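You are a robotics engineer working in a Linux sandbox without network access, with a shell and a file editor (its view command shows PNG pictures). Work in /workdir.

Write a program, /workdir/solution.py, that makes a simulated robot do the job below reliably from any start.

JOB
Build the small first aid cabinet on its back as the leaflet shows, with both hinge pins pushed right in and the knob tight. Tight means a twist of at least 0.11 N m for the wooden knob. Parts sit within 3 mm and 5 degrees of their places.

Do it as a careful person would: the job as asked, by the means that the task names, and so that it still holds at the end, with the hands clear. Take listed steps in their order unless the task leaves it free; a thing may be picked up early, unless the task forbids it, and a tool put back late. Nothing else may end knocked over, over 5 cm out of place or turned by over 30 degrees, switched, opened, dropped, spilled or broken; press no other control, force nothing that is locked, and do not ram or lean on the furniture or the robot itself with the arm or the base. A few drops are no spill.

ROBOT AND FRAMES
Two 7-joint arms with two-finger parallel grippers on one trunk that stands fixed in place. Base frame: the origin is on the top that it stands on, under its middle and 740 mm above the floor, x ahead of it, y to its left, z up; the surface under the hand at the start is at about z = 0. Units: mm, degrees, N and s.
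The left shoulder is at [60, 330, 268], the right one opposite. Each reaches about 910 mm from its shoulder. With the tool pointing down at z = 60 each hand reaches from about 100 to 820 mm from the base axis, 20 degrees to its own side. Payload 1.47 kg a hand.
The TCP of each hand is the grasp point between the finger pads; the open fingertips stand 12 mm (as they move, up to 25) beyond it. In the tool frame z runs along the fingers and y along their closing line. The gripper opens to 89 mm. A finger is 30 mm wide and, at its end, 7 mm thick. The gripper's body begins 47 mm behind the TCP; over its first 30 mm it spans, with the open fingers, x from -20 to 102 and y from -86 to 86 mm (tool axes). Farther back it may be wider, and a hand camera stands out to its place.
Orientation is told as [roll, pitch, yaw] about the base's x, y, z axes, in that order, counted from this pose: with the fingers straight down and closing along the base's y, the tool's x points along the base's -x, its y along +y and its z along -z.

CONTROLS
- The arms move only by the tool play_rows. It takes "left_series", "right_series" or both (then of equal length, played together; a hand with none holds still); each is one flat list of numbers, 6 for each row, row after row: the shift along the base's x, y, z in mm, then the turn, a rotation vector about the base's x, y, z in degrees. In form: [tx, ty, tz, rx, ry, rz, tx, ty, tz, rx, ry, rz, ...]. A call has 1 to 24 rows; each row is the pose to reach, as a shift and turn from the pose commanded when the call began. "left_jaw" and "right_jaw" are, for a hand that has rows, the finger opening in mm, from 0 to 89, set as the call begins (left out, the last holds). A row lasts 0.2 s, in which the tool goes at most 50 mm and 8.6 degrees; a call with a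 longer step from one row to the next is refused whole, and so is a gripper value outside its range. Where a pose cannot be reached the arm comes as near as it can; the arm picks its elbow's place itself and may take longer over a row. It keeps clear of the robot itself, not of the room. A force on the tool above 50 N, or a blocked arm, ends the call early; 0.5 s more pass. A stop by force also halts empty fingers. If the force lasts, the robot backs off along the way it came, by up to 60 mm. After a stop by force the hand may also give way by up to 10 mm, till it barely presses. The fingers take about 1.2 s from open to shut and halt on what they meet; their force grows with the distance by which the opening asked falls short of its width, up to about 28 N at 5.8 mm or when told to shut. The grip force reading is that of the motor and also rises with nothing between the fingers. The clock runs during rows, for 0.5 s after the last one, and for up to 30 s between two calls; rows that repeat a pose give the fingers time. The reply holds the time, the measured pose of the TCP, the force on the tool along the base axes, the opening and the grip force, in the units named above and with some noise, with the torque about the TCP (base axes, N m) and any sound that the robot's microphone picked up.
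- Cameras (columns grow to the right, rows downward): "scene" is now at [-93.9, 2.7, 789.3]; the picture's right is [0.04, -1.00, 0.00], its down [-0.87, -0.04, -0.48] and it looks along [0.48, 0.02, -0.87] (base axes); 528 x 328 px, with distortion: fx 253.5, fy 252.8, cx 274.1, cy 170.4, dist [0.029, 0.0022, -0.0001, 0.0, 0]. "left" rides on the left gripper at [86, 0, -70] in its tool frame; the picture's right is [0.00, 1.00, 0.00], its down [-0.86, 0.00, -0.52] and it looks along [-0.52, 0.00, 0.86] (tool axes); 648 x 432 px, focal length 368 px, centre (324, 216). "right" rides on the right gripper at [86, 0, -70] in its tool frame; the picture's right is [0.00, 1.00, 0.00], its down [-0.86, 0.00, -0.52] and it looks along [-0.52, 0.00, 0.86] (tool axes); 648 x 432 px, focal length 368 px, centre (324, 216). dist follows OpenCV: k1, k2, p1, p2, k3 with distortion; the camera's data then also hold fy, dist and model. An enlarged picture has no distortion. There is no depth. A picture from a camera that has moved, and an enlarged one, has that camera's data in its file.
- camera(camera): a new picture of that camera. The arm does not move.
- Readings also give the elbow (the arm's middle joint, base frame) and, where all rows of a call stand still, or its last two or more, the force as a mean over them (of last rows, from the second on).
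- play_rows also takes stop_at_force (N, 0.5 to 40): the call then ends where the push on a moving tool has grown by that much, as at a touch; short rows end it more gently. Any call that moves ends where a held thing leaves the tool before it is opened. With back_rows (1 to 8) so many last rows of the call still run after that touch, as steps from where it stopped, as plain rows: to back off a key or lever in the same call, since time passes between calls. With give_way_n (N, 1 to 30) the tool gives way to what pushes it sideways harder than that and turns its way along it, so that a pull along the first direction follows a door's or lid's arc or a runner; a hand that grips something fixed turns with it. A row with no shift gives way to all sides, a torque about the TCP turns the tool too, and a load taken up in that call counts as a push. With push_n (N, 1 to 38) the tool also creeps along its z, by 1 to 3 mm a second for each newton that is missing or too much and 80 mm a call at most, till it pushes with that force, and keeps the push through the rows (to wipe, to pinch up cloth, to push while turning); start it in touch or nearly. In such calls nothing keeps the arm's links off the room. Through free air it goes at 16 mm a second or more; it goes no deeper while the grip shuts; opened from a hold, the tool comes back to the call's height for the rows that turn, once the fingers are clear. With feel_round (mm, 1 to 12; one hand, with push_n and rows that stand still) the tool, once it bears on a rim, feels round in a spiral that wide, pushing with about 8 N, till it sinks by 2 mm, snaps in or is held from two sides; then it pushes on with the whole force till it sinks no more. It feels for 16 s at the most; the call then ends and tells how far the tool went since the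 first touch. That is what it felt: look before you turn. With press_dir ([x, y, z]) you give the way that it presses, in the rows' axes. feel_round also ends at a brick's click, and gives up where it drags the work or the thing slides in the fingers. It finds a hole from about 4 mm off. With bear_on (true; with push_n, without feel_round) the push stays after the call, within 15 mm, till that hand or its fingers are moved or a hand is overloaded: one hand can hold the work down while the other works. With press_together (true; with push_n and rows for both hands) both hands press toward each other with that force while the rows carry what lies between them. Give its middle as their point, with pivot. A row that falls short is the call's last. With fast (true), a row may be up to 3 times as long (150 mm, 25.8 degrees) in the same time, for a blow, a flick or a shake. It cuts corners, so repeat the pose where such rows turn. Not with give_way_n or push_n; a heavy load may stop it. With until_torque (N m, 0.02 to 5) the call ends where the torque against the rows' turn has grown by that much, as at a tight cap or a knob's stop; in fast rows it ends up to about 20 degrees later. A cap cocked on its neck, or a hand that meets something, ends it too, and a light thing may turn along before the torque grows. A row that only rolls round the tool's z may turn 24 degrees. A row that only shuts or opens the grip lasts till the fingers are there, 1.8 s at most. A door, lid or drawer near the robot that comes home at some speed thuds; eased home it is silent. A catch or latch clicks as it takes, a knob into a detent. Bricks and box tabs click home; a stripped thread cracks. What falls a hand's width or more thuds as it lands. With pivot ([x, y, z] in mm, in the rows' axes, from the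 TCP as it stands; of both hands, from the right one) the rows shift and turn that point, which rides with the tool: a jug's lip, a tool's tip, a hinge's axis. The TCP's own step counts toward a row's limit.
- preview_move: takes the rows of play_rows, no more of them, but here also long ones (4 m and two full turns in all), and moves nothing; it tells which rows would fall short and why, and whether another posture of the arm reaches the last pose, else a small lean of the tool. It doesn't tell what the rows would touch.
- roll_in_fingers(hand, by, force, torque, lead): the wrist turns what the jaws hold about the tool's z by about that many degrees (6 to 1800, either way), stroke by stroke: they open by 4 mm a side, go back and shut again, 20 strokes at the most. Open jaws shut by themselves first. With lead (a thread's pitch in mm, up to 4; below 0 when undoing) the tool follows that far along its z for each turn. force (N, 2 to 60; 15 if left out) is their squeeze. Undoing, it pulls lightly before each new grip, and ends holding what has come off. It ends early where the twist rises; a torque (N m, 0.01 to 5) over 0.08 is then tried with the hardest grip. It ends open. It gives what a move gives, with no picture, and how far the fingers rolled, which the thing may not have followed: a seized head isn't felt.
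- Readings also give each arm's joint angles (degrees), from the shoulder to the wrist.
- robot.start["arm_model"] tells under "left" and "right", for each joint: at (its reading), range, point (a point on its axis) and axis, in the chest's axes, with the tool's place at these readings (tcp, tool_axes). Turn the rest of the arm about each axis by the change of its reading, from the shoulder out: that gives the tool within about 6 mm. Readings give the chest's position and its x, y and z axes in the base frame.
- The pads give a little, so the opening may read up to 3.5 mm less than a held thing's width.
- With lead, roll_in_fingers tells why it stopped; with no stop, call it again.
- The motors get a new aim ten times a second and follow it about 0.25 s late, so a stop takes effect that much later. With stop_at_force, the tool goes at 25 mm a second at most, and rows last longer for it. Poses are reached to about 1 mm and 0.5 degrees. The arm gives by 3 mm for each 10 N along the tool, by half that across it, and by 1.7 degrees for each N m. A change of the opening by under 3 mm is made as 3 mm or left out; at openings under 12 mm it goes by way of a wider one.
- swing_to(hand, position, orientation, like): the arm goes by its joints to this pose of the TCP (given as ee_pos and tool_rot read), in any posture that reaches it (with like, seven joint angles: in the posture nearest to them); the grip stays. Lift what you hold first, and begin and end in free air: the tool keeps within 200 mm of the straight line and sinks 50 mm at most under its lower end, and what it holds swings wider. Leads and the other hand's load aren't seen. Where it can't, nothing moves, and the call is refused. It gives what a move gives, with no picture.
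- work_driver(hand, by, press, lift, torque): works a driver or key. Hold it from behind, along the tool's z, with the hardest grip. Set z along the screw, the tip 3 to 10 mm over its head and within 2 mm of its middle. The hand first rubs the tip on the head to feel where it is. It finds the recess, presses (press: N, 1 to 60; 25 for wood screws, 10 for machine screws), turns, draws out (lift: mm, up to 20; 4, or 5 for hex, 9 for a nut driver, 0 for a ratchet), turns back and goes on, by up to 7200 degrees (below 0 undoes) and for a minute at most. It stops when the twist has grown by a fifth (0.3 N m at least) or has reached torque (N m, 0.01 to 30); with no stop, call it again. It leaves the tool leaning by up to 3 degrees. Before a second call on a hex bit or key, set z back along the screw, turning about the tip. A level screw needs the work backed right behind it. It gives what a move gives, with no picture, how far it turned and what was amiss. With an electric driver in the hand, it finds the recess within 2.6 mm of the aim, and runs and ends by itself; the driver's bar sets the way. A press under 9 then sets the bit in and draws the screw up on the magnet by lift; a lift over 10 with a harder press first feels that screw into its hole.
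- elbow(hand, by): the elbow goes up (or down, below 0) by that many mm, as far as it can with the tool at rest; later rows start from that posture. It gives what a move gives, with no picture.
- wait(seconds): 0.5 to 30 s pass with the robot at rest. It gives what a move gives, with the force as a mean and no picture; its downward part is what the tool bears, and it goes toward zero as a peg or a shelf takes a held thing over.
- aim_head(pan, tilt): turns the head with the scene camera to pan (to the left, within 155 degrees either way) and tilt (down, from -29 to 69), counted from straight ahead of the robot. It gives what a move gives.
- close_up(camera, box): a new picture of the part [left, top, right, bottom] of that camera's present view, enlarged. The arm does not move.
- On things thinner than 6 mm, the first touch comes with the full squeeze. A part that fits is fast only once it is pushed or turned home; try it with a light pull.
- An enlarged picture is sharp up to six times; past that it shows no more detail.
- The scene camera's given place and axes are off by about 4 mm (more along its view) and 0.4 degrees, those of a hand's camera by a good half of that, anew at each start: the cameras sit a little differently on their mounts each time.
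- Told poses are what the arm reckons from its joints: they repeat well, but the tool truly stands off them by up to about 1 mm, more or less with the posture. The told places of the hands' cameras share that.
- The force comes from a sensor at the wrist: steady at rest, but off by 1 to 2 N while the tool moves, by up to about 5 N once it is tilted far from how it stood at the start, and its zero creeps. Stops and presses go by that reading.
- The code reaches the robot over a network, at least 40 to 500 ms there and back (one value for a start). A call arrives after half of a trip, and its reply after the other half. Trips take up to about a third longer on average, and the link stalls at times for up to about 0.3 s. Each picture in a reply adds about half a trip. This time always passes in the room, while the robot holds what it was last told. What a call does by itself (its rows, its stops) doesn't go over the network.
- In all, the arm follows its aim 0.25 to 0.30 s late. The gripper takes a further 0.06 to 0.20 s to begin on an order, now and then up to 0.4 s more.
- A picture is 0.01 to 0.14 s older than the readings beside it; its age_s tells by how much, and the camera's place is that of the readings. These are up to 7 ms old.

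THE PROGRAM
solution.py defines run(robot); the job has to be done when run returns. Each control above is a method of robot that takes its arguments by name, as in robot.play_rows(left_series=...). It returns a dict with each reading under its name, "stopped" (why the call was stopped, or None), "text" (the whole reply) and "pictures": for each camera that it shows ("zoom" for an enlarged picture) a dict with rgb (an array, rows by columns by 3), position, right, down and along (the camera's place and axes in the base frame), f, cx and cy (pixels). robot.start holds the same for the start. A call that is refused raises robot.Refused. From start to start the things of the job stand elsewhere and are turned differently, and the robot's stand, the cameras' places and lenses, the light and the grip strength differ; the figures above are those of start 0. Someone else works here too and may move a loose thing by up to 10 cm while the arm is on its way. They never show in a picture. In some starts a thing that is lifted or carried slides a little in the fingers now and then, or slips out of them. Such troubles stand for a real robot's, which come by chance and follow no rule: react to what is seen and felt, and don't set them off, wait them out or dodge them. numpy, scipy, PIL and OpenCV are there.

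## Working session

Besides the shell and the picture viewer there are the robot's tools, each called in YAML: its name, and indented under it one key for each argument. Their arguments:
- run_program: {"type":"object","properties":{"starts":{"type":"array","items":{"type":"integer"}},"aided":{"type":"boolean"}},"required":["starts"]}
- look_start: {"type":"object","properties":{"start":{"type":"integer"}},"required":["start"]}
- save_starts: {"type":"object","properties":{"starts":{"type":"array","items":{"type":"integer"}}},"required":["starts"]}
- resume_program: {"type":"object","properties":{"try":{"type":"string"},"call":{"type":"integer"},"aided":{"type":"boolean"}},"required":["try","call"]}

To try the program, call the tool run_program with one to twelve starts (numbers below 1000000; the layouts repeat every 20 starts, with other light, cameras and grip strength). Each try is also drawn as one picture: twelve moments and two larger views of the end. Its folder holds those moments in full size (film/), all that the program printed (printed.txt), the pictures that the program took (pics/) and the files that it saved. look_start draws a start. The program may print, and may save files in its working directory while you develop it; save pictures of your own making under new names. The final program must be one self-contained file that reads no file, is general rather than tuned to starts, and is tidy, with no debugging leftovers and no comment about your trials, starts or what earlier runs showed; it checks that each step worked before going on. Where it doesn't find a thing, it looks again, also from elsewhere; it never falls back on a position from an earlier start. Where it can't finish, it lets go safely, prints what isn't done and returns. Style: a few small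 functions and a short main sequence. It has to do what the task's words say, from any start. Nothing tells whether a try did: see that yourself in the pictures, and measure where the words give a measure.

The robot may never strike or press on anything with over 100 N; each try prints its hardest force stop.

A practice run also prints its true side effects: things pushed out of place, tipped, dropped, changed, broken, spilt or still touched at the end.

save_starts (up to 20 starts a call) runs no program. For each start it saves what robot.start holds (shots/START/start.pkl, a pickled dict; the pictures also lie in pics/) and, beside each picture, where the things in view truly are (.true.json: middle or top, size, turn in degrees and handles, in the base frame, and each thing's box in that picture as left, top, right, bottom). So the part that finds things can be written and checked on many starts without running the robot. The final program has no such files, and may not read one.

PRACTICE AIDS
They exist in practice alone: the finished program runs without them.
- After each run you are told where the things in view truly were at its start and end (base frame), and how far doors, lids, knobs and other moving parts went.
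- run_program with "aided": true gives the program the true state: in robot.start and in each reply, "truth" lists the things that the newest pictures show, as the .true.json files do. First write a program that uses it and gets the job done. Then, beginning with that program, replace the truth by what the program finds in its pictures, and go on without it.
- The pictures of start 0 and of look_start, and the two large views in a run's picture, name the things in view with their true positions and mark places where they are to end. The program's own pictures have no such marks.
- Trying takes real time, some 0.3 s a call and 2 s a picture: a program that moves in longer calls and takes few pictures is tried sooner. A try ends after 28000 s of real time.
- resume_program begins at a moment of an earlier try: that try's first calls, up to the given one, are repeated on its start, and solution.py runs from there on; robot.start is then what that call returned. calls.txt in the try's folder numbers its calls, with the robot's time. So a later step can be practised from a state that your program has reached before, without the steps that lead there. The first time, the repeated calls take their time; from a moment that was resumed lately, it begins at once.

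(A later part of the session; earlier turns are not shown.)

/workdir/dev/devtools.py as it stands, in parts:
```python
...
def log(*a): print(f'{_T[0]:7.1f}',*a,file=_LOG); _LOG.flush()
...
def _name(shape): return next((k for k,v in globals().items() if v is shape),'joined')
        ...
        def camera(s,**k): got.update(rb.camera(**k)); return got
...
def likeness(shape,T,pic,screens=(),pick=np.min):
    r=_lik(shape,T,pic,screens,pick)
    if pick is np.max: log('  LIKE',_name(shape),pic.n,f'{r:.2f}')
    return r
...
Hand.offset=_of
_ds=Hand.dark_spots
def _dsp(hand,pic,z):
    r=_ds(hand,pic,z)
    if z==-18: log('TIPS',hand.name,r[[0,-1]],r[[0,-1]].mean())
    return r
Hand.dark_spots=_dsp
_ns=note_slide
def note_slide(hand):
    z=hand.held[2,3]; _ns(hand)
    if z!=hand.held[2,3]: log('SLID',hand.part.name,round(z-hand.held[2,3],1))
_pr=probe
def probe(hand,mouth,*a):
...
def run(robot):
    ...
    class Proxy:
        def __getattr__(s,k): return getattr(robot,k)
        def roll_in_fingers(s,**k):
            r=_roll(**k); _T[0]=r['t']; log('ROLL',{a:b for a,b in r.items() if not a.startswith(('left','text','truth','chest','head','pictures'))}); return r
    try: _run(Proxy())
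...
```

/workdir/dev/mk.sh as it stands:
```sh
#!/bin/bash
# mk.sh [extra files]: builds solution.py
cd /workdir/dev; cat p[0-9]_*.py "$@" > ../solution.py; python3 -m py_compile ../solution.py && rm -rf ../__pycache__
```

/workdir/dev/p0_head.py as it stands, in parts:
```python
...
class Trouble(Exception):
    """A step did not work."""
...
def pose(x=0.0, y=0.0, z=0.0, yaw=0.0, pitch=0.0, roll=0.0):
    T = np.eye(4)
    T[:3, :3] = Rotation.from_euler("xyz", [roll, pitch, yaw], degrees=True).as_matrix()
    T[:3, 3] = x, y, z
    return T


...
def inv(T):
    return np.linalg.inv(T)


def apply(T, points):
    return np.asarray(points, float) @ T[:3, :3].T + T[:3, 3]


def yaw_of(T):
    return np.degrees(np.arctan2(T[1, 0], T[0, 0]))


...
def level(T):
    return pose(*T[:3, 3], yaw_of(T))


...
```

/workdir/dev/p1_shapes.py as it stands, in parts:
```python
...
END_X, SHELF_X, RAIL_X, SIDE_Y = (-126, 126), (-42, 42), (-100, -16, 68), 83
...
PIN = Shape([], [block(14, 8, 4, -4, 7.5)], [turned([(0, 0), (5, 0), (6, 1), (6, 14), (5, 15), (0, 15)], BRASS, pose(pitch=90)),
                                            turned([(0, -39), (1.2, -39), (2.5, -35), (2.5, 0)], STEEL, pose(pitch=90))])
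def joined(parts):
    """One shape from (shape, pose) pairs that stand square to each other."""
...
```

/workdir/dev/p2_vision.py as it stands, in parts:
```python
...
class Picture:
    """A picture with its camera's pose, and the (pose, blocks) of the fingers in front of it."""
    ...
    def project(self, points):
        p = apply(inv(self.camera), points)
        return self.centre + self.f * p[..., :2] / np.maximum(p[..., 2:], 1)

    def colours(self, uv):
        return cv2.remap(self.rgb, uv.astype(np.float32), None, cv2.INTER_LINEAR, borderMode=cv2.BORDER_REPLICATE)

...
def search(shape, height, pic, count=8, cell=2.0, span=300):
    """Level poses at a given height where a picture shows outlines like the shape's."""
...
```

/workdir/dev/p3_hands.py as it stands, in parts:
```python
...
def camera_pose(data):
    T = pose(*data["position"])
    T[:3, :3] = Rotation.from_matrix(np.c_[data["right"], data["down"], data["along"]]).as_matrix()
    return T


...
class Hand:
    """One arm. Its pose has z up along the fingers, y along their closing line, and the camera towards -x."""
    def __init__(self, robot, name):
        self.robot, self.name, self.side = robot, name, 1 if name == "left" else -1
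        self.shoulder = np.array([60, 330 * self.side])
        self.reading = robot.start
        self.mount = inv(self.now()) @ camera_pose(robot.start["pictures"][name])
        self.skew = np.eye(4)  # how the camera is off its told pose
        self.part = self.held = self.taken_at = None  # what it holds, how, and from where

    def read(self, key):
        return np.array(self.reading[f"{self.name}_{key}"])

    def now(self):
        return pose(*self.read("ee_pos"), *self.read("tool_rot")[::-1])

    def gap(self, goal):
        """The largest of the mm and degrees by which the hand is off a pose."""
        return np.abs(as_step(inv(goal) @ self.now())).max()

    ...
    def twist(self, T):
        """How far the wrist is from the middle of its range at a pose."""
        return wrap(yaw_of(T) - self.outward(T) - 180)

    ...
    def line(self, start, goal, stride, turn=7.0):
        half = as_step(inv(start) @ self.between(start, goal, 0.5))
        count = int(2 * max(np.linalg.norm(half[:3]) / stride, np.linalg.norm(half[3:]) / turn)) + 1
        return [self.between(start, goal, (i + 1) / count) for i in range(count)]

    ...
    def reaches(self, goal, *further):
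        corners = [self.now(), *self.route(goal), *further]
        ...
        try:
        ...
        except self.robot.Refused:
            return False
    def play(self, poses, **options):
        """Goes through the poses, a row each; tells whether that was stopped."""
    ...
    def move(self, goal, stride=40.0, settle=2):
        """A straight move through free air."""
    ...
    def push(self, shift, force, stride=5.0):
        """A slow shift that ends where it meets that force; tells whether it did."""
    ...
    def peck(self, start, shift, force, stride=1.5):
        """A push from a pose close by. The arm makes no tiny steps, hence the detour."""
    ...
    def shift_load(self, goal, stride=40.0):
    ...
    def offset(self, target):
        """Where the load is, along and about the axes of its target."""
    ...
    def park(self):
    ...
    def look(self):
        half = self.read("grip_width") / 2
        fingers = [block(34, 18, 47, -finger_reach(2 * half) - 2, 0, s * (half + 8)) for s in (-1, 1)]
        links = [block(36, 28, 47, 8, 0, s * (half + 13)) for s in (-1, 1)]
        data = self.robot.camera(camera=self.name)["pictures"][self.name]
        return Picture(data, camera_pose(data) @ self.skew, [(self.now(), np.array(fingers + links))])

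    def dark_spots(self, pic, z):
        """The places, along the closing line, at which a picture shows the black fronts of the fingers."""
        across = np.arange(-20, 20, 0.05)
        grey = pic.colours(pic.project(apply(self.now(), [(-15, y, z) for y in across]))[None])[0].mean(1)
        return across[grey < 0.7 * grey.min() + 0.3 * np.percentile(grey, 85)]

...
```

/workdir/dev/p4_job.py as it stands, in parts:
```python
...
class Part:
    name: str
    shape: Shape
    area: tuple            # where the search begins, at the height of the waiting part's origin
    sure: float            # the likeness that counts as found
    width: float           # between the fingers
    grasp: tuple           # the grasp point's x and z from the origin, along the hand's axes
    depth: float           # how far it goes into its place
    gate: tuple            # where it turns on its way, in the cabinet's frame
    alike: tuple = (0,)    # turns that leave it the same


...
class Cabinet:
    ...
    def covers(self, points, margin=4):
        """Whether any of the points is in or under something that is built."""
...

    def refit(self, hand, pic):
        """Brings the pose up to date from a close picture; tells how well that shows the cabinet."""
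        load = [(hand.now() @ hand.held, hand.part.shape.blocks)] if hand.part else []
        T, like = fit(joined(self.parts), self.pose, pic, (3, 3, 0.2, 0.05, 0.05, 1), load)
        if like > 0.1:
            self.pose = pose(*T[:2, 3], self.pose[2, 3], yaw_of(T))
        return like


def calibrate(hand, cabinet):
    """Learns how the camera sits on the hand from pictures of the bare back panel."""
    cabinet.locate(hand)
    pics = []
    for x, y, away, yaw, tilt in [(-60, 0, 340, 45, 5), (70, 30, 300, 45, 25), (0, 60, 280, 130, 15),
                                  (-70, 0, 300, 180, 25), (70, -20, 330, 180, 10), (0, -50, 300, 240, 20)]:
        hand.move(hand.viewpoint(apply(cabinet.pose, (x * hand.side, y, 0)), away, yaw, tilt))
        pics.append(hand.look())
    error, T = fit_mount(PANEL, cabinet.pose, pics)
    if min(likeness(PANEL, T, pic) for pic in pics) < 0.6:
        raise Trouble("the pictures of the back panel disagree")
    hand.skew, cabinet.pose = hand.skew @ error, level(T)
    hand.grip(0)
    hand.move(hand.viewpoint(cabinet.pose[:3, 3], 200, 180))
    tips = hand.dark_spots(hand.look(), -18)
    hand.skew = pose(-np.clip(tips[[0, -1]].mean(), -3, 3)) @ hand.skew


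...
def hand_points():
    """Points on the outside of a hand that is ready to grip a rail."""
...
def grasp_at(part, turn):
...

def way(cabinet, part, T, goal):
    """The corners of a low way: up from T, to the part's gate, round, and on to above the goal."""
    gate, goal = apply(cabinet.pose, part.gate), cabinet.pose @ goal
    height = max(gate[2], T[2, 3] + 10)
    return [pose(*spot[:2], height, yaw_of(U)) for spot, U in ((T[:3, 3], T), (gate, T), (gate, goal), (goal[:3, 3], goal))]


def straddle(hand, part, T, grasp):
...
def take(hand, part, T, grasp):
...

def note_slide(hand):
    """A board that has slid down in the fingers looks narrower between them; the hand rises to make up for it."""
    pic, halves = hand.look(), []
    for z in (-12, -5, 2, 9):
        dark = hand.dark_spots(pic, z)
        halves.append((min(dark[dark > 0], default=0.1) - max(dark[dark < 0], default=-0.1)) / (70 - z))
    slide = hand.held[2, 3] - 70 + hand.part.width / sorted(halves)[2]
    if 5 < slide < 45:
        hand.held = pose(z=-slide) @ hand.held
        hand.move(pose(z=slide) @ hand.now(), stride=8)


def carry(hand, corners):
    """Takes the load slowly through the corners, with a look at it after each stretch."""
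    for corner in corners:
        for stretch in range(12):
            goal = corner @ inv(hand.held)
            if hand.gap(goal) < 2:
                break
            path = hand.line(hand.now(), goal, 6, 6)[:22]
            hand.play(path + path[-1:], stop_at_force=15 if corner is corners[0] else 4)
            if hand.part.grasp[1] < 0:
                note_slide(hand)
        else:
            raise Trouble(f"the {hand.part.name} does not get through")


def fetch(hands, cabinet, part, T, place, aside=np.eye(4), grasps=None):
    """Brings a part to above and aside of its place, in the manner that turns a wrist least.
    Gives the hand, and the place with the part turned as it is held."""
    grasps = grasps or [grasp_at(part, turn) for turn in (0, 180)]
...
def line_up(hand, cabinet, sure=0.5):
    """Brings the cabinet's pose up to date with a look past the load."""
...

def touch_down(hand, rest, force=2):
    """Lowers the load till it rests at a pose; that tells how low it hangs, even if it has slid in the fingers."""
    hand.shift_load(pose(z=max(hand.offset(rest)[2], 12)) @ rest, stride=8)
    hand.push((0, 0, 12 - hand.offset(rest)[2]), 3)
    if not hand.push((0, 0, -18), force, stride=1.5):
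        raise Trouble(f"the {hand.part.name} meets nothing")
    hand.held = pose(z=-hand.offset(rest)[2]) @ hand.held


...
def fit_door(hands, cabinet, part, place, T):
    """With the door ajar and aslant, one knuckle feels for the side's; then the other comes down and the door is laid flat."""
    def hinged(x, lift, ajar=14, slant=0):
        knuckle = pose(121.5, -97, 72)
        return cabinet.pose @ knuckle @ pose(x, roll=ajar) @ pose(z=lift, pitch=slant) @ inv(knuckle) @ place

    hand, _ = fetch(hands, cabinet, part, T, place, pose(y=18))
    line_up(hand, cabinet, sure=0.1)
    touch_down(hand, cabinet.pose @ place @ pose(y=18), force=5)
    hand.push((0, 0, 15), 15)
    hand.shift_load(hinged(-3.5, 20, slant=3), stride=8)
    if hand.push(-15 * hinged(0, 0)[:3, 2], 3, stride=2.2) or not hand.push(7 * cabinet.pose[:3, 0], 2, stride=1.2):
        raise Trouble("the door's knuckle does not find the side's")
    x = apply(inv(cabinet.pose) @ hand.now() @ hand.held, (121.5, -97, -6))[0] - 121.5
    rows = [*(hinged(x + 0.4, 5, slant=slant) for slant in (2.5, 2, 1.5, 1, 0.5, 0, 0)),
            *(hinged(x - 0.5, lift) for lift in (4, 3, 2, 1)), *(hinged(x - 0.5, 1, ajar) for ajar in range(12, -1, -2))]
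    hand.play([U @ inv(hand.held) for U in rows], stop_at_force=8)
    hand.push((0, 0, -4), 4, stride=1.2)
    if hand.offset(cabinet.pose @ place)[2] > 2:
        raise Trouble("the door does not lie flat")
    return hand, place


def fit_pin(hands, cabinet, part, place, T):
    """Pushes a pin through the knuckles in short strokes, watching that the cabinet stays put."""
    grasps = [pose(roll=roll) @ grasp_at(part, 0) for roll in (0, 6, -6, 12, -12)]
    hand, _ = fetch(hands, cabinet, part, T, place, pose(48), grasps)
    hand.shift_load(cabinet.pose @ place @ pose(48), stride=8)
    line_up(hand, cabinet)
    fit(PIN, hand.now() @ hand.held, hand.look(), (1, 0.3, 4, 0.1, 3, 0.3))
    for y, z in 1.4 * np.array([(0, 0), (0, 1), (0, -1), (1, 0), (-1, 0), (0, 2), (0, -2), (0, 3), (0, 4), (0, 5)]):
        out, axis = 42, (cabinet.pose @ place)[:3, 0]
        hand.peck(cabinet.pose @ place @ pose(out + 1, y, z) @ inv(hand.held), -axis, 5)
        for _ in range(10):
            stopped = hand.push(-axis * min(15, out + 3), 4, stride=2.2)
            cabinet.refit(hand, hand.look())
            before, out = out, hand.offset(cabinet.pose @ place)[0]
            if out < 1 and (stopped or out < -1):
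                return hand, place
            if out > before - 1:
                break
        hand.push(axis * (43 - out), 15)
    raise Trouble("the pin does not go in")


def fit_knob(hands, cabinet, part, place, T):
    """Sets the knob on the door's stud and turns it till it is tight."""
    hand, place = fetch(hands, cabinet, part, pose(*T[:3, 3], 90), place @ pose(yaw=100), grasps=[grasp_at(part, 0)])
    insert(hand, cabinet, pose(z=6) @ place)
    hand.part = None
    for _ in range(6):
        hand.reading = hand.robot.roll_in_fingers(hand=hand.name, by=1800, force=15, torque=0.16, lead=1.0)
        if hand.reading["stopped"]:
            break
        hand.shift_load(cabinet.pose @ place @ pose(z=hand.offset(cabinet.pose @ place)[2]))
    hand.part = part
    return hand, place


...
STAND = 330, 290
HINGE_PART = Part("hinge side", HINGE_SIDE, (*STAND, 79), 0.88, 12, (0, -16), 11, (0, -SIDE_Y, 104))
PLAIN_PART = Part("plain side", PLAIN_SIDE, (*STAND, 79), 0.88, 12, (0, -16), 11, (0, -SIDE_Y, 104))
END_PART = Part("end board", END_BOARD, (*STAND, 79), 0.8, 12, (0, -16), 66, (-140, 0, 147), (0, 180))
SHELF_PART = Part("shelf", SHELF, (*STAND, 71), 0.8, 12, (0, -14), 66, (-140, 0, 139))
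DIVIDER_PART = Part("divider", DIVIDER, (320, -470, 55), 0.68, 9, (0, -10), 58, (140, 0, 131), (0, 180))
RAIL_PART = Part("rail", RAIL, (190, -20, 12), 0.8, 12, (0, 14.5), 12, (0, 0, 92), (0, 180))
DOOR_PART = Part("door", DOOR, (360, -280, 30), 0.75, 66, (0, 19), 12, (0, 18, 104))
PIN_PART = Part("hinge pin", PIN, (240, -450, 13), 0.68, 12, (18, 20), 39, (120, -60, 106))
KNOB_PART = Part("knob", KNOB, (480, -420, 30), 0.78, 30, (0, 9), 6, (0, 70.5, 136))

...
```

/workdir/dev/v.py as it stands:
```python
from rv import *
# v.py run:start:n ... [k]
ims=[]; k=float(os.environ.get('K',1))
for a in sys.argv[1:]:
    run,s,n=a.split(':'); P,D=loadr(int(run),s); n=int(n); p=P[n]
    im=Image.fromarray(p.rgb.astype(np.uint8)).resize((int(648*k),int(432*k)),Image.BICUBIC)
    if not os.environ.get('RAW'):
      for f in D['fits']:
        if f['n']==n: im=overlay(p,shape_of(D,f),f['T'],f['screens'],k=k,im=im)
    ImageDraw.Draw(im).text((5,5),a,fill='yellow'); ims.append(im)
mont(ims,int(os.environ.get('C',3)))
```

```bash
cd /workdir/dev; W=200 ./lg 28 17 1205 1300 | grep -v "INHAND\|cand\|PIC" | cut -d' ' -f2- | sed 's/ q7 [-0-9.]*//; s/by as much.*//' | tail -42
```

```text
1247.6 FIT refit joined pic 146 moved [-1.2 0.56 -0.09 0. -0. 0.08] like 0.24 -> [385.12 -52.36 12.07 0. -0. -93.03]
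1247.6 offset door [1.65 -0.33 26.45 0. 0.2 -0.07] touch_down
1249.0 r n=3 goal [403.12 -52.7 136.2 0. -0. -93.03] err [-0.37 -0.64 -0.5 -0.1 -0.1 0.13] F [1.3 0.4 -2.4] M [-0.07 0.24 0.01] w 66.0 
1249.0 offset door [-0.33 -0.68 25.95 -0.1 -0.1 0.13] touch_down
1250.3 r n=4 touch=3 goal [402.5 -52.3 121.75 -0.1 -0.1 -92.9] err [-0.02 0.5 0.26 0. 0. 0.] F [0.7 0.4 -2.6] M [-0.07 0.15 0.01] w 66.0 
1253.3 r n=13 touch=5 goal [403. -52.3 104. -0.1 -0.1 -92.9] err [0.21 -0.1 4.1 0.1 0.1 0.1] F [1. 0.3 -1.7] M [-0.01 0.19 0.02] w 66.0 STOP12 
1253.3 offset door [-0.19 -0.23 -1.65 -0. 0. 0.23] touch_down
1254.9 r n=5 touch=15 goal [402.9 -52.5 123.1 0. 0. -92.8] err [0.12 -0.39 0.3 -0.1 -0.1 -0.1] F [1.3 0. -2.6] M [0. 0.24 0.01] w 66.0 
1257.1 r n=8 goal [370.23 -48.88 156.43 14.02 2.91 -92.3] err [-0.37 0.31 -0.64 -0.13 -0.16 0.24] F [0.7 -0.1 -2.5] M [0. 0.18 0.01] w 66.0 
1259.3 r n=8 touch=3 goal [374.32 -48.69 141.35 13.9 2.7 -92.1] err [-0.3 0.27 -0.02 -0.1 0. 0.] F [0.6 0.6 -2.4] M [-0.1 0.18 -0.01] w 66.0 
1261.6 r n=7 touch=2 goal [374.23 -55.39 141.4 13.8 2.7 -92.1] err [-0.2 -0.31 0.58 -0.08 -0.02 -0.51] F [0.7 0.8 -2.3] M [-0.06 0.17 -0.05] w 66.0 STOP7 
1265.8 r n=18 touch=8 goal [385.05 -53.54 109.1 0. -0. -93.03] err [0.19 -0.65 -0.5 -0.1 0.1 0.13] F [1.2 0.5 -2.] M [-0.09 0.22 0.01] w 66.0 
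1267.1 r n=5 touch=4 goal [384.4 -53.7 104.6 -0.1 0.1 -92.9] err [-0.1 -0.11 3.5 0.1 -0.1 0.1] F [1.1 0.6 -1.7] M [-0.15 0.21 0.] w 66.0 STOP4 
1267.1 offset door [1.89 -0.75 0. -0. 0. 0.23] fit_door
1267.1 >> check right door
1268.3 r n=1 {'right_jaw': 74.0} goal [384.3 -53.6 108.1 0. 0. -92.8] err [-0. 0.1 0. 0. 0. -0.] F [1.2 0.8 0.9] M [-0.13 0.23 0.01] w 73.5 
1270.1 r n=6 goal [384.4 -53.6 168.1 0. 0. -92.8] err [-0.42 0.38 0. 0. 0. -0.] F [1. 0.3 0.3] M [-0.05 0.2 0.01] w 73.5 
1271.2 r n=1 {'right_jaw': 60.0} goal [384.8 -53.2 168.1 0. 0. -92.8] err [-0. 0.1 -0.1 0. 0. -0.] F [1. 0.4 0.4] M [-0.07 0.19 0.] w 59.7 
1272.6 r n=4 goal [444.83 -56.13 188. 0. 0. -92.8] err [0.17 -0.02 -0.2 0. 0. -0.1] F [0.9 0.3 0.5] M [-0.05 0.2 0.01] w 59.7 
1272.6 FIT refit joined pic 147 moved [0.7 0.38 -1.06 0.07 -0.02 0.05] like 0.79 -> [385.47 -53.07 11.1 0.07 -0.02 -92.98]
1272.6 FIT check DOOR pic 147 moved [0.1 -0.19 -1.49 -0. -0.23 0.07] like 0.87 -> [385.27 -53.16 88.68 -0. -0.23 -92.91]
1272.6 LIKE DOOR 147 0.98
1273.6 r n=1 goal [444.8 -56.3 190. 0. 0. -92.9] err [-0.18 -0.31 -0.1 0. 0. 0.] F [1.3 0.5 0.4] M [-0.07 0.25 0.] w 59.7 
1274.8 r n=3 goal [444.8 -56.3 190. 0. 0. -92.9] err [-0.23 0.59 0.2 0. 0. 0.] F [1.3 0.3 0.6] M [-0.05 0.24 0.] w 59.7 
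1276.0 l n=3 goal [330.3 440. 299.3 0.2 -0.4 90.1] err [0.1 -0. -0. 0. -0. 0.] F [-0.6 0.1 0.3] M [-0.02 -0.09 0.01] w 60.0 
1276.0 >> find right hinge pin
1277.2 r n=1 {'right_jaw': 89.0} goal [445.4 -56.1 190.2 0. 0. -92.9] err [0.01 -0.1 0. 0. 0. 0.] F [1.1 0.5 0.5] M [-0.07 0.22 0.] w 88.5 
1281.0 r n=12 goal [239.37 -445.49 246.17 0. 21. -90.] err [-0.62 0.63 0.55 0.01 0.2 -0.28] F [1.6 0.1 0.4] M [-0.06 0.29 0.09] w 88.5 
1283.0 r n=3 goal [239.37 -445.49 246.17 0. 21. -90.] err [0.72 -0.77 -0.44 -0.17 0.2 0.19] F [1.8 0.3 0.9] M [-0.11 0.31 0.1] w 88.5 
1283.0 >> take right hinge pin
1285.6 r n=6 goal [145.68 -483.59 190. -12. 0. -126.28] err [0.25 -0.24 0.36 0. -0.25 0.23] F [1.3 0.2 0.8] M [-0.05 0.24 0.03] w 88.5 
1287.2 r n=5 goal [145.68 -483.59 97.57 -12. 0. -126.28] err [-0.55 -0.3 0.17 0.1 0.03 -0.12] F [1.2 0. 0.4] M [0. 0.23 0.02] w 88.5 
1288.9 r n=1 {'right_jaw': 22.0} goal [145.8 -483. 97.8 -11.9 0. -126.4] err [-0.14 0.04 -0.09 0.1 0. 0.] F [1.4 -0.1 0.4] M [0. 0.26 0.03] w 21.9 
1288.9 FIT straddle PIN pic 149 moved [-0.59 -0.12 -0.17 0. 0. 0.58] like 0.68 -> [141.4 -482.19 12.84 0. 0. -125.7]
1290.2 r n=3 goal [134.27 -499.24 87.4 -12. 0. -125.7] err [0.73 0.05 -0.5 -0. -0.02 0.1] F [1.5 0.3 1.] M [-0.07 0.27 0.04] w 21.9 
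1293.6 r n=13 touch=6 goal [133.8 -499.8 31.9 -12. 0. -125.6] err [-0.07 0.65 3.21 0. -0. 0.] F [1.3 0.8 2.4] M [-0.04 0.3 0.05] w 21.6 STOP13 
1293.6 TROUBLE the fingers met something beside the hinge pin
1295.0 r n=4 goal [134.9 -500.5 190. -12. 0. -125.6] err [-0. 0.17 -0.78 0.2 -0.2 -0.04] F [1.9 0.5 0.8] M [-0.09 0.31 0.05] w 21.9 
1296.2 r n=3 goal [134.9 -500.5 190. -12. 0. -125.6] err [0.06 -0.14 0.28 0. -0.1 -0.02] F [1.9 0.6 1.] M [-0.11 0.31 0.05] w 21.9 
1297.4 l n=3 goal [330.3 440.1 299.3 0.2 -0.4 90.1] err [-0.2 -0.1 -0.1 0. -0. 0.] F [-0.7 0.2 0.] M [-0.04 -0.12 0.01] w 60.0 
1297.4 >> find right hinge pin
1299.2 r n=1 {'right_jaw': 89.0} goal [134.8 -500.5 190.3 -12. -0.1 -125.6] err [0.06 -0.02 -0.31 -0.2 0.39 0.08] F [1.7 0.7 0.6] M [-0.11 0.29 0.05] w 88.8 
```

```bash
cd /workdir/dev; W=150 ./lg 28 17 1280 1810 'PIC|FIT|TROUBLE|offset|ROLL|reach|>>' | cut -d' ' -f2- | grep -v "PIC" | sed 's/ -> .*//' | head -70
```

```text
1283.0 >> take right hinge pin
1288.9 FIT straddle PIN pic 149 moved [-0.59 -0.12 -0.17 0. 0. 0.58] like 0.68
1293.6 TROUBLE the fingers met something beside the hinge pin
1297.4 >> find right hinge pin
1302.8 >> take right hinge pin
1309.2 FIT straddle PIN pic 151 moved [-0.55 0.32 -0.02 -0. 0. -0.05] like 0.72
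1345.5 FIT refit joined pic 152 moved [0.63 -2.41 0.06 -0.01 -0.01 -0.1] like 0.00
1372.8 FIT refit joined pic 156 moved [0.47 -1.97 0.1 -0.01 -0.02 -0.29] like 0.00
1399.7 TROUBLE the cabinet does not show from close by
1417.7 >> find right hinge pin
1422.5 >> take right hinge pin
1428.5 FIT straddle PIN pic 161 moved [-1.49 -0.41 -0.12 -0. 0. -1.26] like 0.68
1464.5 FIT refit joined pic 162 moved [0.66 0.77 0.09 -0.01 -0.01 -0.3] like 0.87
1464.5 FIT fit_pin PIN pic 163 moved [0.49 -0.25 -1.94 -0.02 4.26 0.41] like 0.38
1468.7 FIT refit joined pic 164 moved [0.2 1.14 -0.22 0.01 0.03 -0.36] like 0.82
1468.7 offset hinge pin [27.51 -0.15 -0.3 -0.5 -0.24 0.55] fit_pin
1471.0 FIT refit joined pic 165 moved [-0.23 -1.74 -0.32 -0.01 0.05 0.31] like 0.93
1471.0 offset hinge pin [12.12 0.16 -0.2 -0.5 -0.24 0.14] fit_pin
1473.5 FIT refit joined pic 166 moved [-0.66 -0.12 -0.34 -0.02 0.05 -0.13] like 0.72
1473.5 offset hinge pin [-0.63 0.68 0. -0.5 -0.24 0.36] fit_pin
1473.5 >> check right hinge pin
1479.2 FIT refit joined pic 167 moved [-0.17 -0.08 -0.43 -0.02 0.05 0.19] like 0.82
1479.2 FIT check PIN pic 167 moved [-0.73 1.01 -0.77 -0. -0.02 -0.34] like 0.57
1482.6 >> find right hinge pin
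1487.2 no reach right [164.83 -521.99 32.54 12. 0. -124.83]
1487.2 no reach right [166.52 -523.17 32.87 6. 0. -124.83]
1487.2 no reach right [168.24 -524.36 32.98 0. 0. -124.83]
1487.2 no reach right [169.96 -525.56 32.87 -6. -0. -124.83]
1487.2 no reach right [171.65 -526.74 32.54 -12. 0. -124.83]
1490.8 no reach left [171.65 -526.74 32.54 -12. 0. -124.83]
1490.8 no reach left [169.96 -525.56 32.87 -6. -0. -124.83]
1490.8 no reach left [168.24 -524.36 32.98 0. 0. -124.83]
1490.8 no reach left [166.52 -523.17 32.87 6. 0. -124.83]
1490.8 no reach left [164.83 -521.99 32.54 12. 0. -124.83]
1490.8 TROUBLE no hand can bring the hinge pin
1493.5 >> find right hinge pin
1498.9 no reach right [163.92 -523.35 32.56 12. 0. -126.54]
1498.9 >> take right hinge pin
1505.6 FIT straddle PIN pic 170 moved [-2.87 -0.25 -0.03 0. 0. 2.07] like 0.53
1557.8 FIT refit joined pic 171 moved [2.15 -3.27 -0.04 0. -0.01 -1.25] like 0.77
1557.8 FIT fit_pin PIN pic 172 moved [-0.12 -0.25 0.78 0. 5.28 -0.17] like 0.79
1561.9 FIT refit joined pic 173 moved [-0.4 2.97 -0.03 0. -0. 1.25] like 0.47
1561.9 offset hinge pin [29.28 -0.71 0.12 -0.1 0.01 -1.53] fit_pin
1564.2 FIT refit joined pic 174 moved [-0.59 0.91 -0.13 -0. -0.02 0.84] like 0.46
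1564.2 offset hinge pin [14.57 -1.95 0.22 -0.1 0.01 -2.28] fit_pin
1566.6 FIT refit joined pic 175 moved [0.03 -0.37 -0.26 0.03 -0.04 -0.01] like 0.48
1566.6 offset hinge pin [0.37 -1.57 0.38 -0.1 -0.09 -2.26] fit_pin
1567.9 FIT refit joined pic 176 moved [1.09 0.27 -0.28 0.02 -0.04 0.3] like 0.53
1567.9 offset hinge pin [0.26 -1.91 0.89 -0.11 -0.39 -2.56] fit_pin
1574.5 FIT refit joined pic 177 moved [-0.04 0.57 -0.11 0. -0.02 0.2] like 0.57
1574.5 offset hinge pin [26.75 -0.62 1.22 -0.1 -0.3 -0.16] fit_pin
1576.9 FIT refit joined pic 178 moved [0.04 0.31 -0.05 -0.02 -0.01 0.18] like 0.46
1576.9 offset hinge pin [12.14 -0.57 1.15 -0.1 -0.2 -0.34] fit_pin
1579.2 FIT refit joined pic 179 moved [0.45 -1.25 -0.18 -0.01 -0.02 -0.19] like 0.48
1579.2 offset hinge pin [0.54 -1.68 1.08 -0.1 -0.1 -0.15] fit_pin
1579.2 >> check right hinge pin
1585.1 FIT refit joined pic 180 moved [-0.08 -0.78 -0.31 -0.01 -0.04 -0.6] like 0.80
1585.1 FIT check PIN pic 180 moved [0.67 -0.86 0.12 0. -0. 0.02] like 0.58
1588.7 >> find right knob
1590.1 no reach right [479.41 -419.7 239.54 0. 21. -90.]
1594.8 >> take right knob
1601.8 FIT straddle KNOB pic 182 moved [-0.01 -0.32 0.13 0. 0. -0.] like 0.98
1645.9 >> insert right
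1646.7 FIT refit joined pic 183 moved [-0.93 -0.15 -0.27 -0.03 -0.07 -0.34] like 0.59
1646.7 offset knob [0.13 -4.41 15.91 -0.2 -0.2 0.39] touch_down
1648.1 offset knob [-0.05 -0.26 15.51 -0.2 -0.2 0.39] touch_down
1651.7 offset knob [-0.13 -0.32 0.41 0. 0.2 -0.11] touch_down
1654.2 offset knob [0.27 -0.13 -2.2 -0.2 -0.2 0.49] probe
1656.7 offset knob [-0.12 -0.18 -4.5 0.4 0.2 -0.11] probe
1656.7 offset knob [-0.12 -0.18 1.5 0.4 0.2 -0.11] insert
```

```bash
cd /workdir/dev; python3 v.py 28:17:148 28:17:149 28:17:152 28:17:163 28:17:166 28:17:167 28:17:172 28:17:175 28:17:183; W=330 ./lg 28 17 1656 1810 'ROLL|LIKE|FIT' | sed "s/'right_joint.*'right_elbow[^]]*]//; s/right_//g"
```

```text
 1723.0 ROLL {'stopped': None, 't': 1723.0, 'ee_pos': [453.5, -58.8, 132.7], 'tool_rot': [-0.9, 0.1, 56.7], 'contact_force': [0.7, 0.5, 0.7], 'mean force': [0.74, 0.51, 0.4], 'ft_torque': [-0.08, 0.15, 0.0], 'grip_width': 44.4, 'finger_force': 0.0, 'joint angles': [33.0, 8.3, 2.0, 
 1796.0 ROLL {'stopped': 'the twist at the wrist rose to the torque asked for', 't': 1796.0, 'ee_pos': [454.8, -59.4, 128.9], 'tool_rot': [0.7, 0.6, -167.4], 'contact_force': [0.7, 0.0, 0.4], 'mean force': [0.76, 0.12, 0.42], 'ft_torque': [0.0, 0.15, -0.01], 'grip_width': 44.4, 'finger_f
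 1801.1 FIT refit joined pic 184 moved [0.66 -0.28 -0.37 0.01 -0.03 -0.13] like 0.46 -> [384.04 -55.66 11.28 0.01 -0.03 -92.92]
 1801.1 FIT check KNOB pic 184 moved [0.22 -0.4 -0.17 -0. -0.01 0.] like 0.88 -> [454.72 -59.63 119.48 -0. -0.01 7.08]
 1801.1 LIKE KNOB 184 0.92
```

View /workdir/pics/a.png

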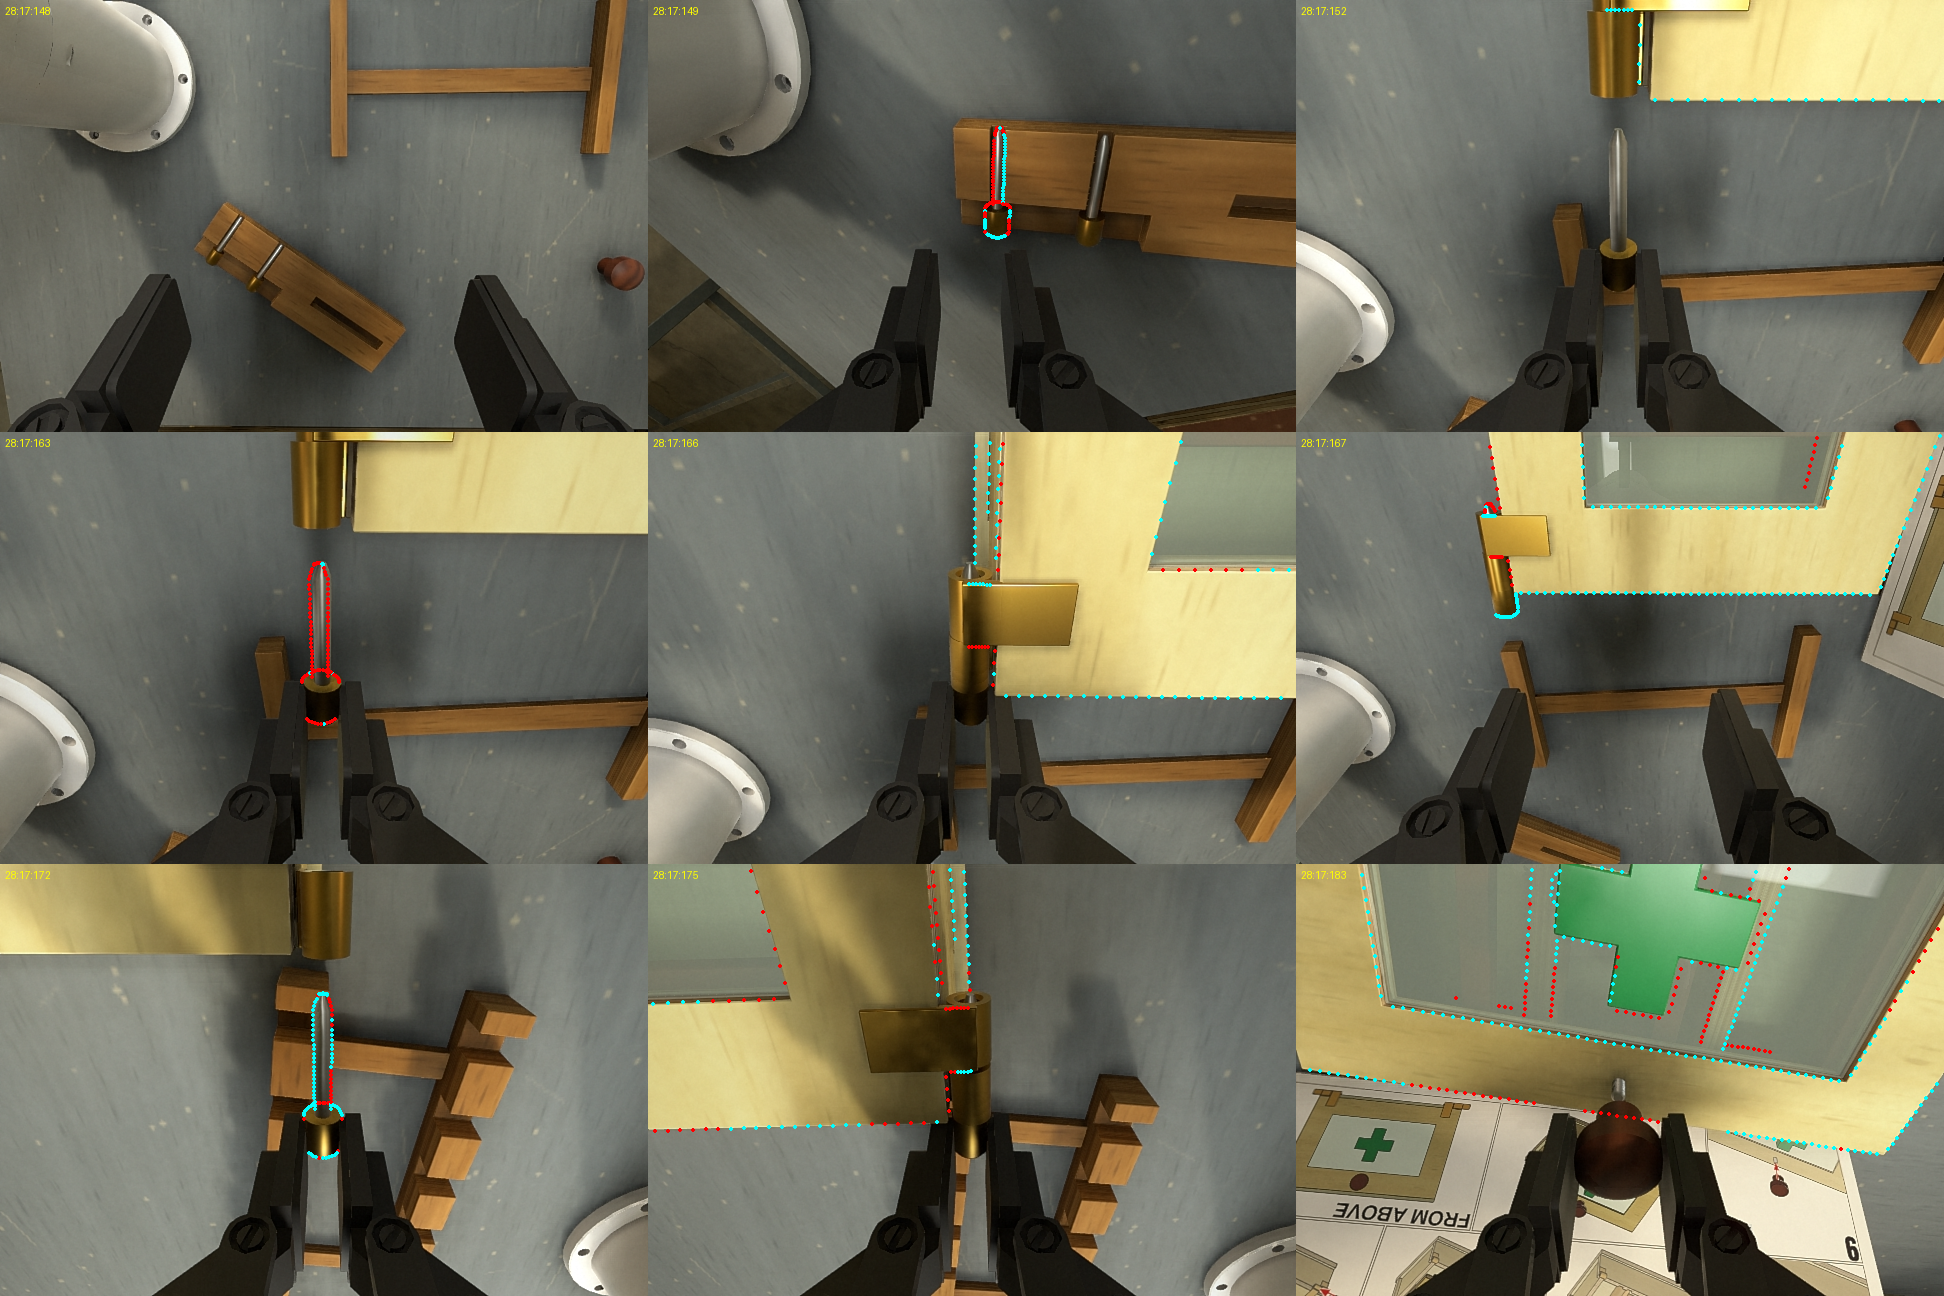

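```bash
cd /workdir/dev; cat > ed.py <<'E'
def edit(fn,*pairs):
    s=open(fn).read()
    for a,b in zip(pairs[::2],pairs[1::2]):
        assert s.count(a)==1,(s.count(a),a)
        s=s.replace(a,b)
    open(fn,'w').write(s)
def redef(fn,name,new):
    """replace a top-level def or a method"""
    import re
    s=open(fn).read(); m=re.search(r'^( *)def '+name+r'\(',s,re.M); ind=m[1]
    e=re.search(r'\n\n+(?= {0,%d}\S)'%len(ind),s[m.start():]); end=m.start()+e.start() if e else len(s.rstrip('\n'))
    s=s[:m.start()]+new.strip('\n')+s[end:] if new.strip() else s[:m.start()]+s[end:].lstrip('\n')
    open(fn,'w').write(s)
E
python3 - <<'E'
from ed import *
edit('p3_hands.py','''        self.mount = inv(self.now()) @ camera_pose(robot.start["pictures"][name])
        self.skew = np.eye(4)  # how the camera is off its told pose
''','''        self.mount = inv(self.now()) @ camera_pose(robot.start["pictures"][name])
''','''        data = self.robot.camera(camera=self.name)["pictures"][self.name]
        return Picture(data, camera_pose(data) @ self.skew, [(self.now(), np.array(fingers + links))])''',
'''        self.reading = self.robot.camera(camera=self.name)
        return Picture(self.reading["pictures"][self.name], self.now() @ self.mount, [(self.now(), np.array(fingers + links))])''')
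redef('p3_hands.py','dark_spots','''
    def light_across_fingers(self, heights):
        """Places along the closing line, and at which of them a new picture shows other than the black finger fronts."""
        across, pic = np.arange(-14, 14, 0.05), self.look()
        red = pic.colours(pic.project(apply(self.now(), [[(-15, y, z) for y in across] for z in heights])))[..., 0]
        return across, red > 1.5 * np.percentile(red, 10) + 11
''')
edit('p4_job.py','''    hand.skew, cabinet.pose = hand.skew @ error, level(T)''','''    hand.mount, cabinet.pose = hand.mount @ error, level(T)''',
'''    tips = hand.dark_spots(hand.look(), -18)
    hand.skew = pose(-np.clip(tips[[0, -1]].mean(), -3, 3)) @ hand.skew
''','''    across, light = hand.light_across_fingers([-18])
    hand.mount = pose(y=-np.clip(across[~light[0]][[0, -1]].mean(), -3, 3)) @ hand.mount
''','''    gate: tuple            # where it turns on its way, in the cabinet's frame
''','''    height: float          # at which it is carried, above the back panel
    gates: list            # the places over the back panel that its way leads through; it turns at the last
''','''    def refit(self, hand, pic):''','''    def refit(self, hand, pic, spread=(3, 3, 0.2, 0.05, 0.05, 1)):''','''pic, (3, 3, 0.2, 0.05, 0.05, 1), load)''','''pic, spread, load)''',
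'''        if like > 0.1:
            self.pose''','''        if likeness(joined(self.parts), T, pic, load, np.max) > 0.2:
            self.pose''',
'(0, -SIDE_Y, 104))\nPLAIN','104, [(-190, -SIDE_Y), (0, -SIDE_Y)])\nPLAIN','(0, -SIDE_Y, 104))\nEND','104, [(0, -SIDE_Y)])\nEND',
'(-140, 0, 147)','147, [(-140, 0)]','(-140, 0, 139)','139, [(-140, 0)]','(140, 0, 131)','131, [(140, 0)]','(0, 0, 92)','92, [(0, 0)]',
'(0, 18, 104)','104, [(0, 18)]','(120, -60, 106)','106, [(110, -70)]','(0, 70.5, 136)','136, [(0, 70.5)]',
'not hand.push(7 * cabinet','not hand.push(9 * cabinet')
redef('p4_job.py','way','''
def way(cabinet, part, T, goal):
    """The corners of a low way: up from T, through the part's gates, round, and on to above the goal."""
    gates, goal = [cabinet.pose @ pose(*gate) for gate in part.gates], cabinet.pose @ goal
    height = max(cabinet.pose[2, 3] + part.height, T[2, 3] + 10)
    return [pose(*spot[:2, 3], height, yaw_of(U)) for U, spots in ((T, [T, *gates]), (goal, [gates[-1], goal])) for spot in spots]
''')
redef('p4_job.py','note_slide','''
def slide_of_board(hand):
    """How far a board has slid down in the fingers: the lower it hangs, the narrower it looks between them."""
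    heights = np.arange(-14, 12, 2)
    across, light = hand.light_across_fingers(heights)
    between = np.maximum.accumulate(~light, 1) & np.maximum.accumulate(~light[:, ::-1], 1)[:, ::-1]
    spans = np.ptp(across) * np.mean(light & between, 1) / (70 - heights)
    return min(hand.part.width / max(np.percentile(spans, 75), 0.01) - 70 - hand.part.grasp[1], 40)
'''.replace('- 70 - hand','- 70 - hand'))
redef('p4_job.py','carry','''
def carry(hand, corners):
    """Takes the load slowly through the corners, and higher by as much as it is seen to have slid."""
    slid = 0
    for corner in corners:
        for _ in range(12):
            goal = pose(z=slid) @ corner @ inv(hand.held)
            if hand.gap(goal) < 2:
                break
            path = hand.line(hand.now(), goal, 6, 6)[:22]
            hand.play(path + path[-1:], stop_at_force=15 if corner is corners[0] else 4)
            more = slide_of_board(hand) - slid if hand.part.grasp[1] < 0 else 0
            if more > 5:
                hand.move(pose(z=more) @ hand.now(), stride=6)
                slid += more
        else:
            raise Trouble(f"the {hand.part.name} does not get through")
''')
redef('p4_job.py','fetch','''
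def fetch(hands, cabinet, part, T, place, aside=np.eye(4)):
    """Brings a part to above and aside of its place, in the manner that turns a wrist least.
    Gives the hand, and the place with the part turned as it is held."""
    turns, rolls = ((0,), (0, 4, -4, 8, -8, 12, -12)) if part.shape is PIN else ((0, 180), (0,))
    for (hand, other), roll in itertools.product((hands, hands[::-1]), rolls):
        other.park()
        ways = [(leaning(roll) @ grasp_at(part, turn), P, way(cabinet, part, T, P @ aside))
                for turn in turns for P in (place @ pose(yaw=same) for same in part.alike)]
        for grasp, P, corners in sorted(ways, key=lambda w: max(abs(hand.twist(U @ w[0])) for U in w[2])):
            if not cabinet.covers(apply(T @ grasp, hand_points())) and hand.reaches(*(U @ grasp for U in [T, *corners])):
                take(hand, part, T, grasp)
                carry(hand, way(cabinet, part, hand.taken_at, P @ aside))
                return hand, P
    raise Trouble(f"no hand can bring the {part.name}")
''')
edit('p4_job.py','''def way(cabinet''','''def leaning(angle):
    """Leans a hand about the lower of its fingertips, as it grips a rail or a pin."""
    tip = pose(0, -10 * np.sign(angle), -5)
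    return tip @ pose(roll=angle) @ inv(tip)


def way(cabinet''')
redef('p4_job.py','touch_down','''
def touch_down(hand, rest, force=2):
    """Lowers the load till it rests at a pose; that tells how low it hangs, even if it has slid in the fingers."""
    hand.shift_load(pose(z=max(hand.offset(rest)[2], 12)) @ rest, stride=8)
    if not hand.push((0, 0, -hand.offset(rest)[2] - 6), force, stride=1.8):
        raise Trouble(f"the {hand.part.name} meets nothing")
    hand.held = pose(z=-hand.offset(rest)[2]) @ hand.held
''')
redef('p4_job.py','fit_pin','''
def fit_pin(hands, cabinet, part, place, T):
    """Pushes a pin through the knuckles in short strokes, watching that the cabinet stays put."""
    hand, _ = fetch(hands, cabinet, part, T, place, pose(-10))
    view = inv(cabinet.pose) @ hand.now() @ hand.held
    for y, z in 1.4 * np.array([(0, 0), (0, 1), (0, -1), (1, 0), (-1, 0), (0, 2), (0, -2), (0, 3), (0, 4), (0, 5)]):
        line_up(hand, cabinet, sure=0.3)
        out, axis = 43, (cabinet.pose @ place)[:3, 0]
        hand.shift_load(pose(*58 * axis) @ cabinet.pose @ view, stride=8)
        hand.peck(cabinet.pose @ place @ pose(out + 2, y, z) @ inv(hand.held), -2 * axis, 5)
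        for _ in range(10):
            stopped = hand.push(-axis * min(15, out + 3), 4, stride=2.2)
            cabinet.refit(hand, hand.look(), (5, 0.02, 0.2, 0.02, 0.02, 0.01))
            before, out = out, hand.offset(cabinet.pose @ place)[0]
            if out < 1 and (stopped or out < -1):
                return hand, place
            if out > before - 1:
                break
        hand.push(axis * (48 - out), 15)
        hand.push((0, 0, view[2, 3] - place[2, 3]), 15)
        hand.shift_load(cabinet.pose @ view, stride=8)
    raise Trouble("the pin does not go in")
''')
edit('p4_job.py',''', place @ pose(yaw=100), grasps=[grasp_at(part, 0)])''',''', place @ pose(yaw=100))''')
edit('devtools.py','''_ds=Hand.dark_spots
def _dsp(hand,pic,z):
    r=_ds(hand,pic,z)
    if z==-18: log('TIPS',hand.name,r[[0,-1]],r[[0,-1]].mean())
    return r
Hand.dark_spots=_dsp
_ns=note_slide
def note_slide(hand):
    z=hand.held[2,3]; _ns(hand)
    if z!=hand.held[2,3]: log('SLID',hand.part.name,round(z-hand.held[2,3],1))
''','''_ds=Hand.light_across_fingers
def _dsp(hand,z):
    a,l=_ds(hand,z)
    if len(z)==1: r=a[~l[0]][[0,-1]]; log('TIPS',hand.name,r,r.mean().round(2))
    return a,l
Hand.light_across_fingers=_dsp
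_ns=slide_of_board
def slide_of_board(hand):
    r=_ns(hand); log('SLID' if r>5 else '  slide',hand.part.name,round(r,1)); return r
''','''        def roll_in_fingers(s,**k):''','''        def preview_move(s,**k):
            r=robot.preview_move(**k)
            if 'short' in r['text']: log('  PREVIEW',len(list(k.values())[0])//6,r['text'].replace('\\n',' ')[:330])
            return r
        def roll_in_fingers(s,**k):''',"if pick is np.max: log(","if pick is np.max and _name(shape)!='joined': log(")
s=open('devtools.py').read().replace("{a:b for a,b in r.items() if not a.startswith(('left','text','truth','chest','head','pictures'))}","r['stopped'],r['right_ee_pos'],r['right_grip_width'],[l for l in r['text'].split('\\n') if 'roll' in l]")
open('devtools.py','w').write(s)
E
grep -n "70 - hand.part" p4_job.py; ./mk.sh devtools.py
```

```text
160:    return min(hand.part.width / max(np.percentile(spans, 75), 0.01) - 70 - hand.part.grasp[1], 40)
```

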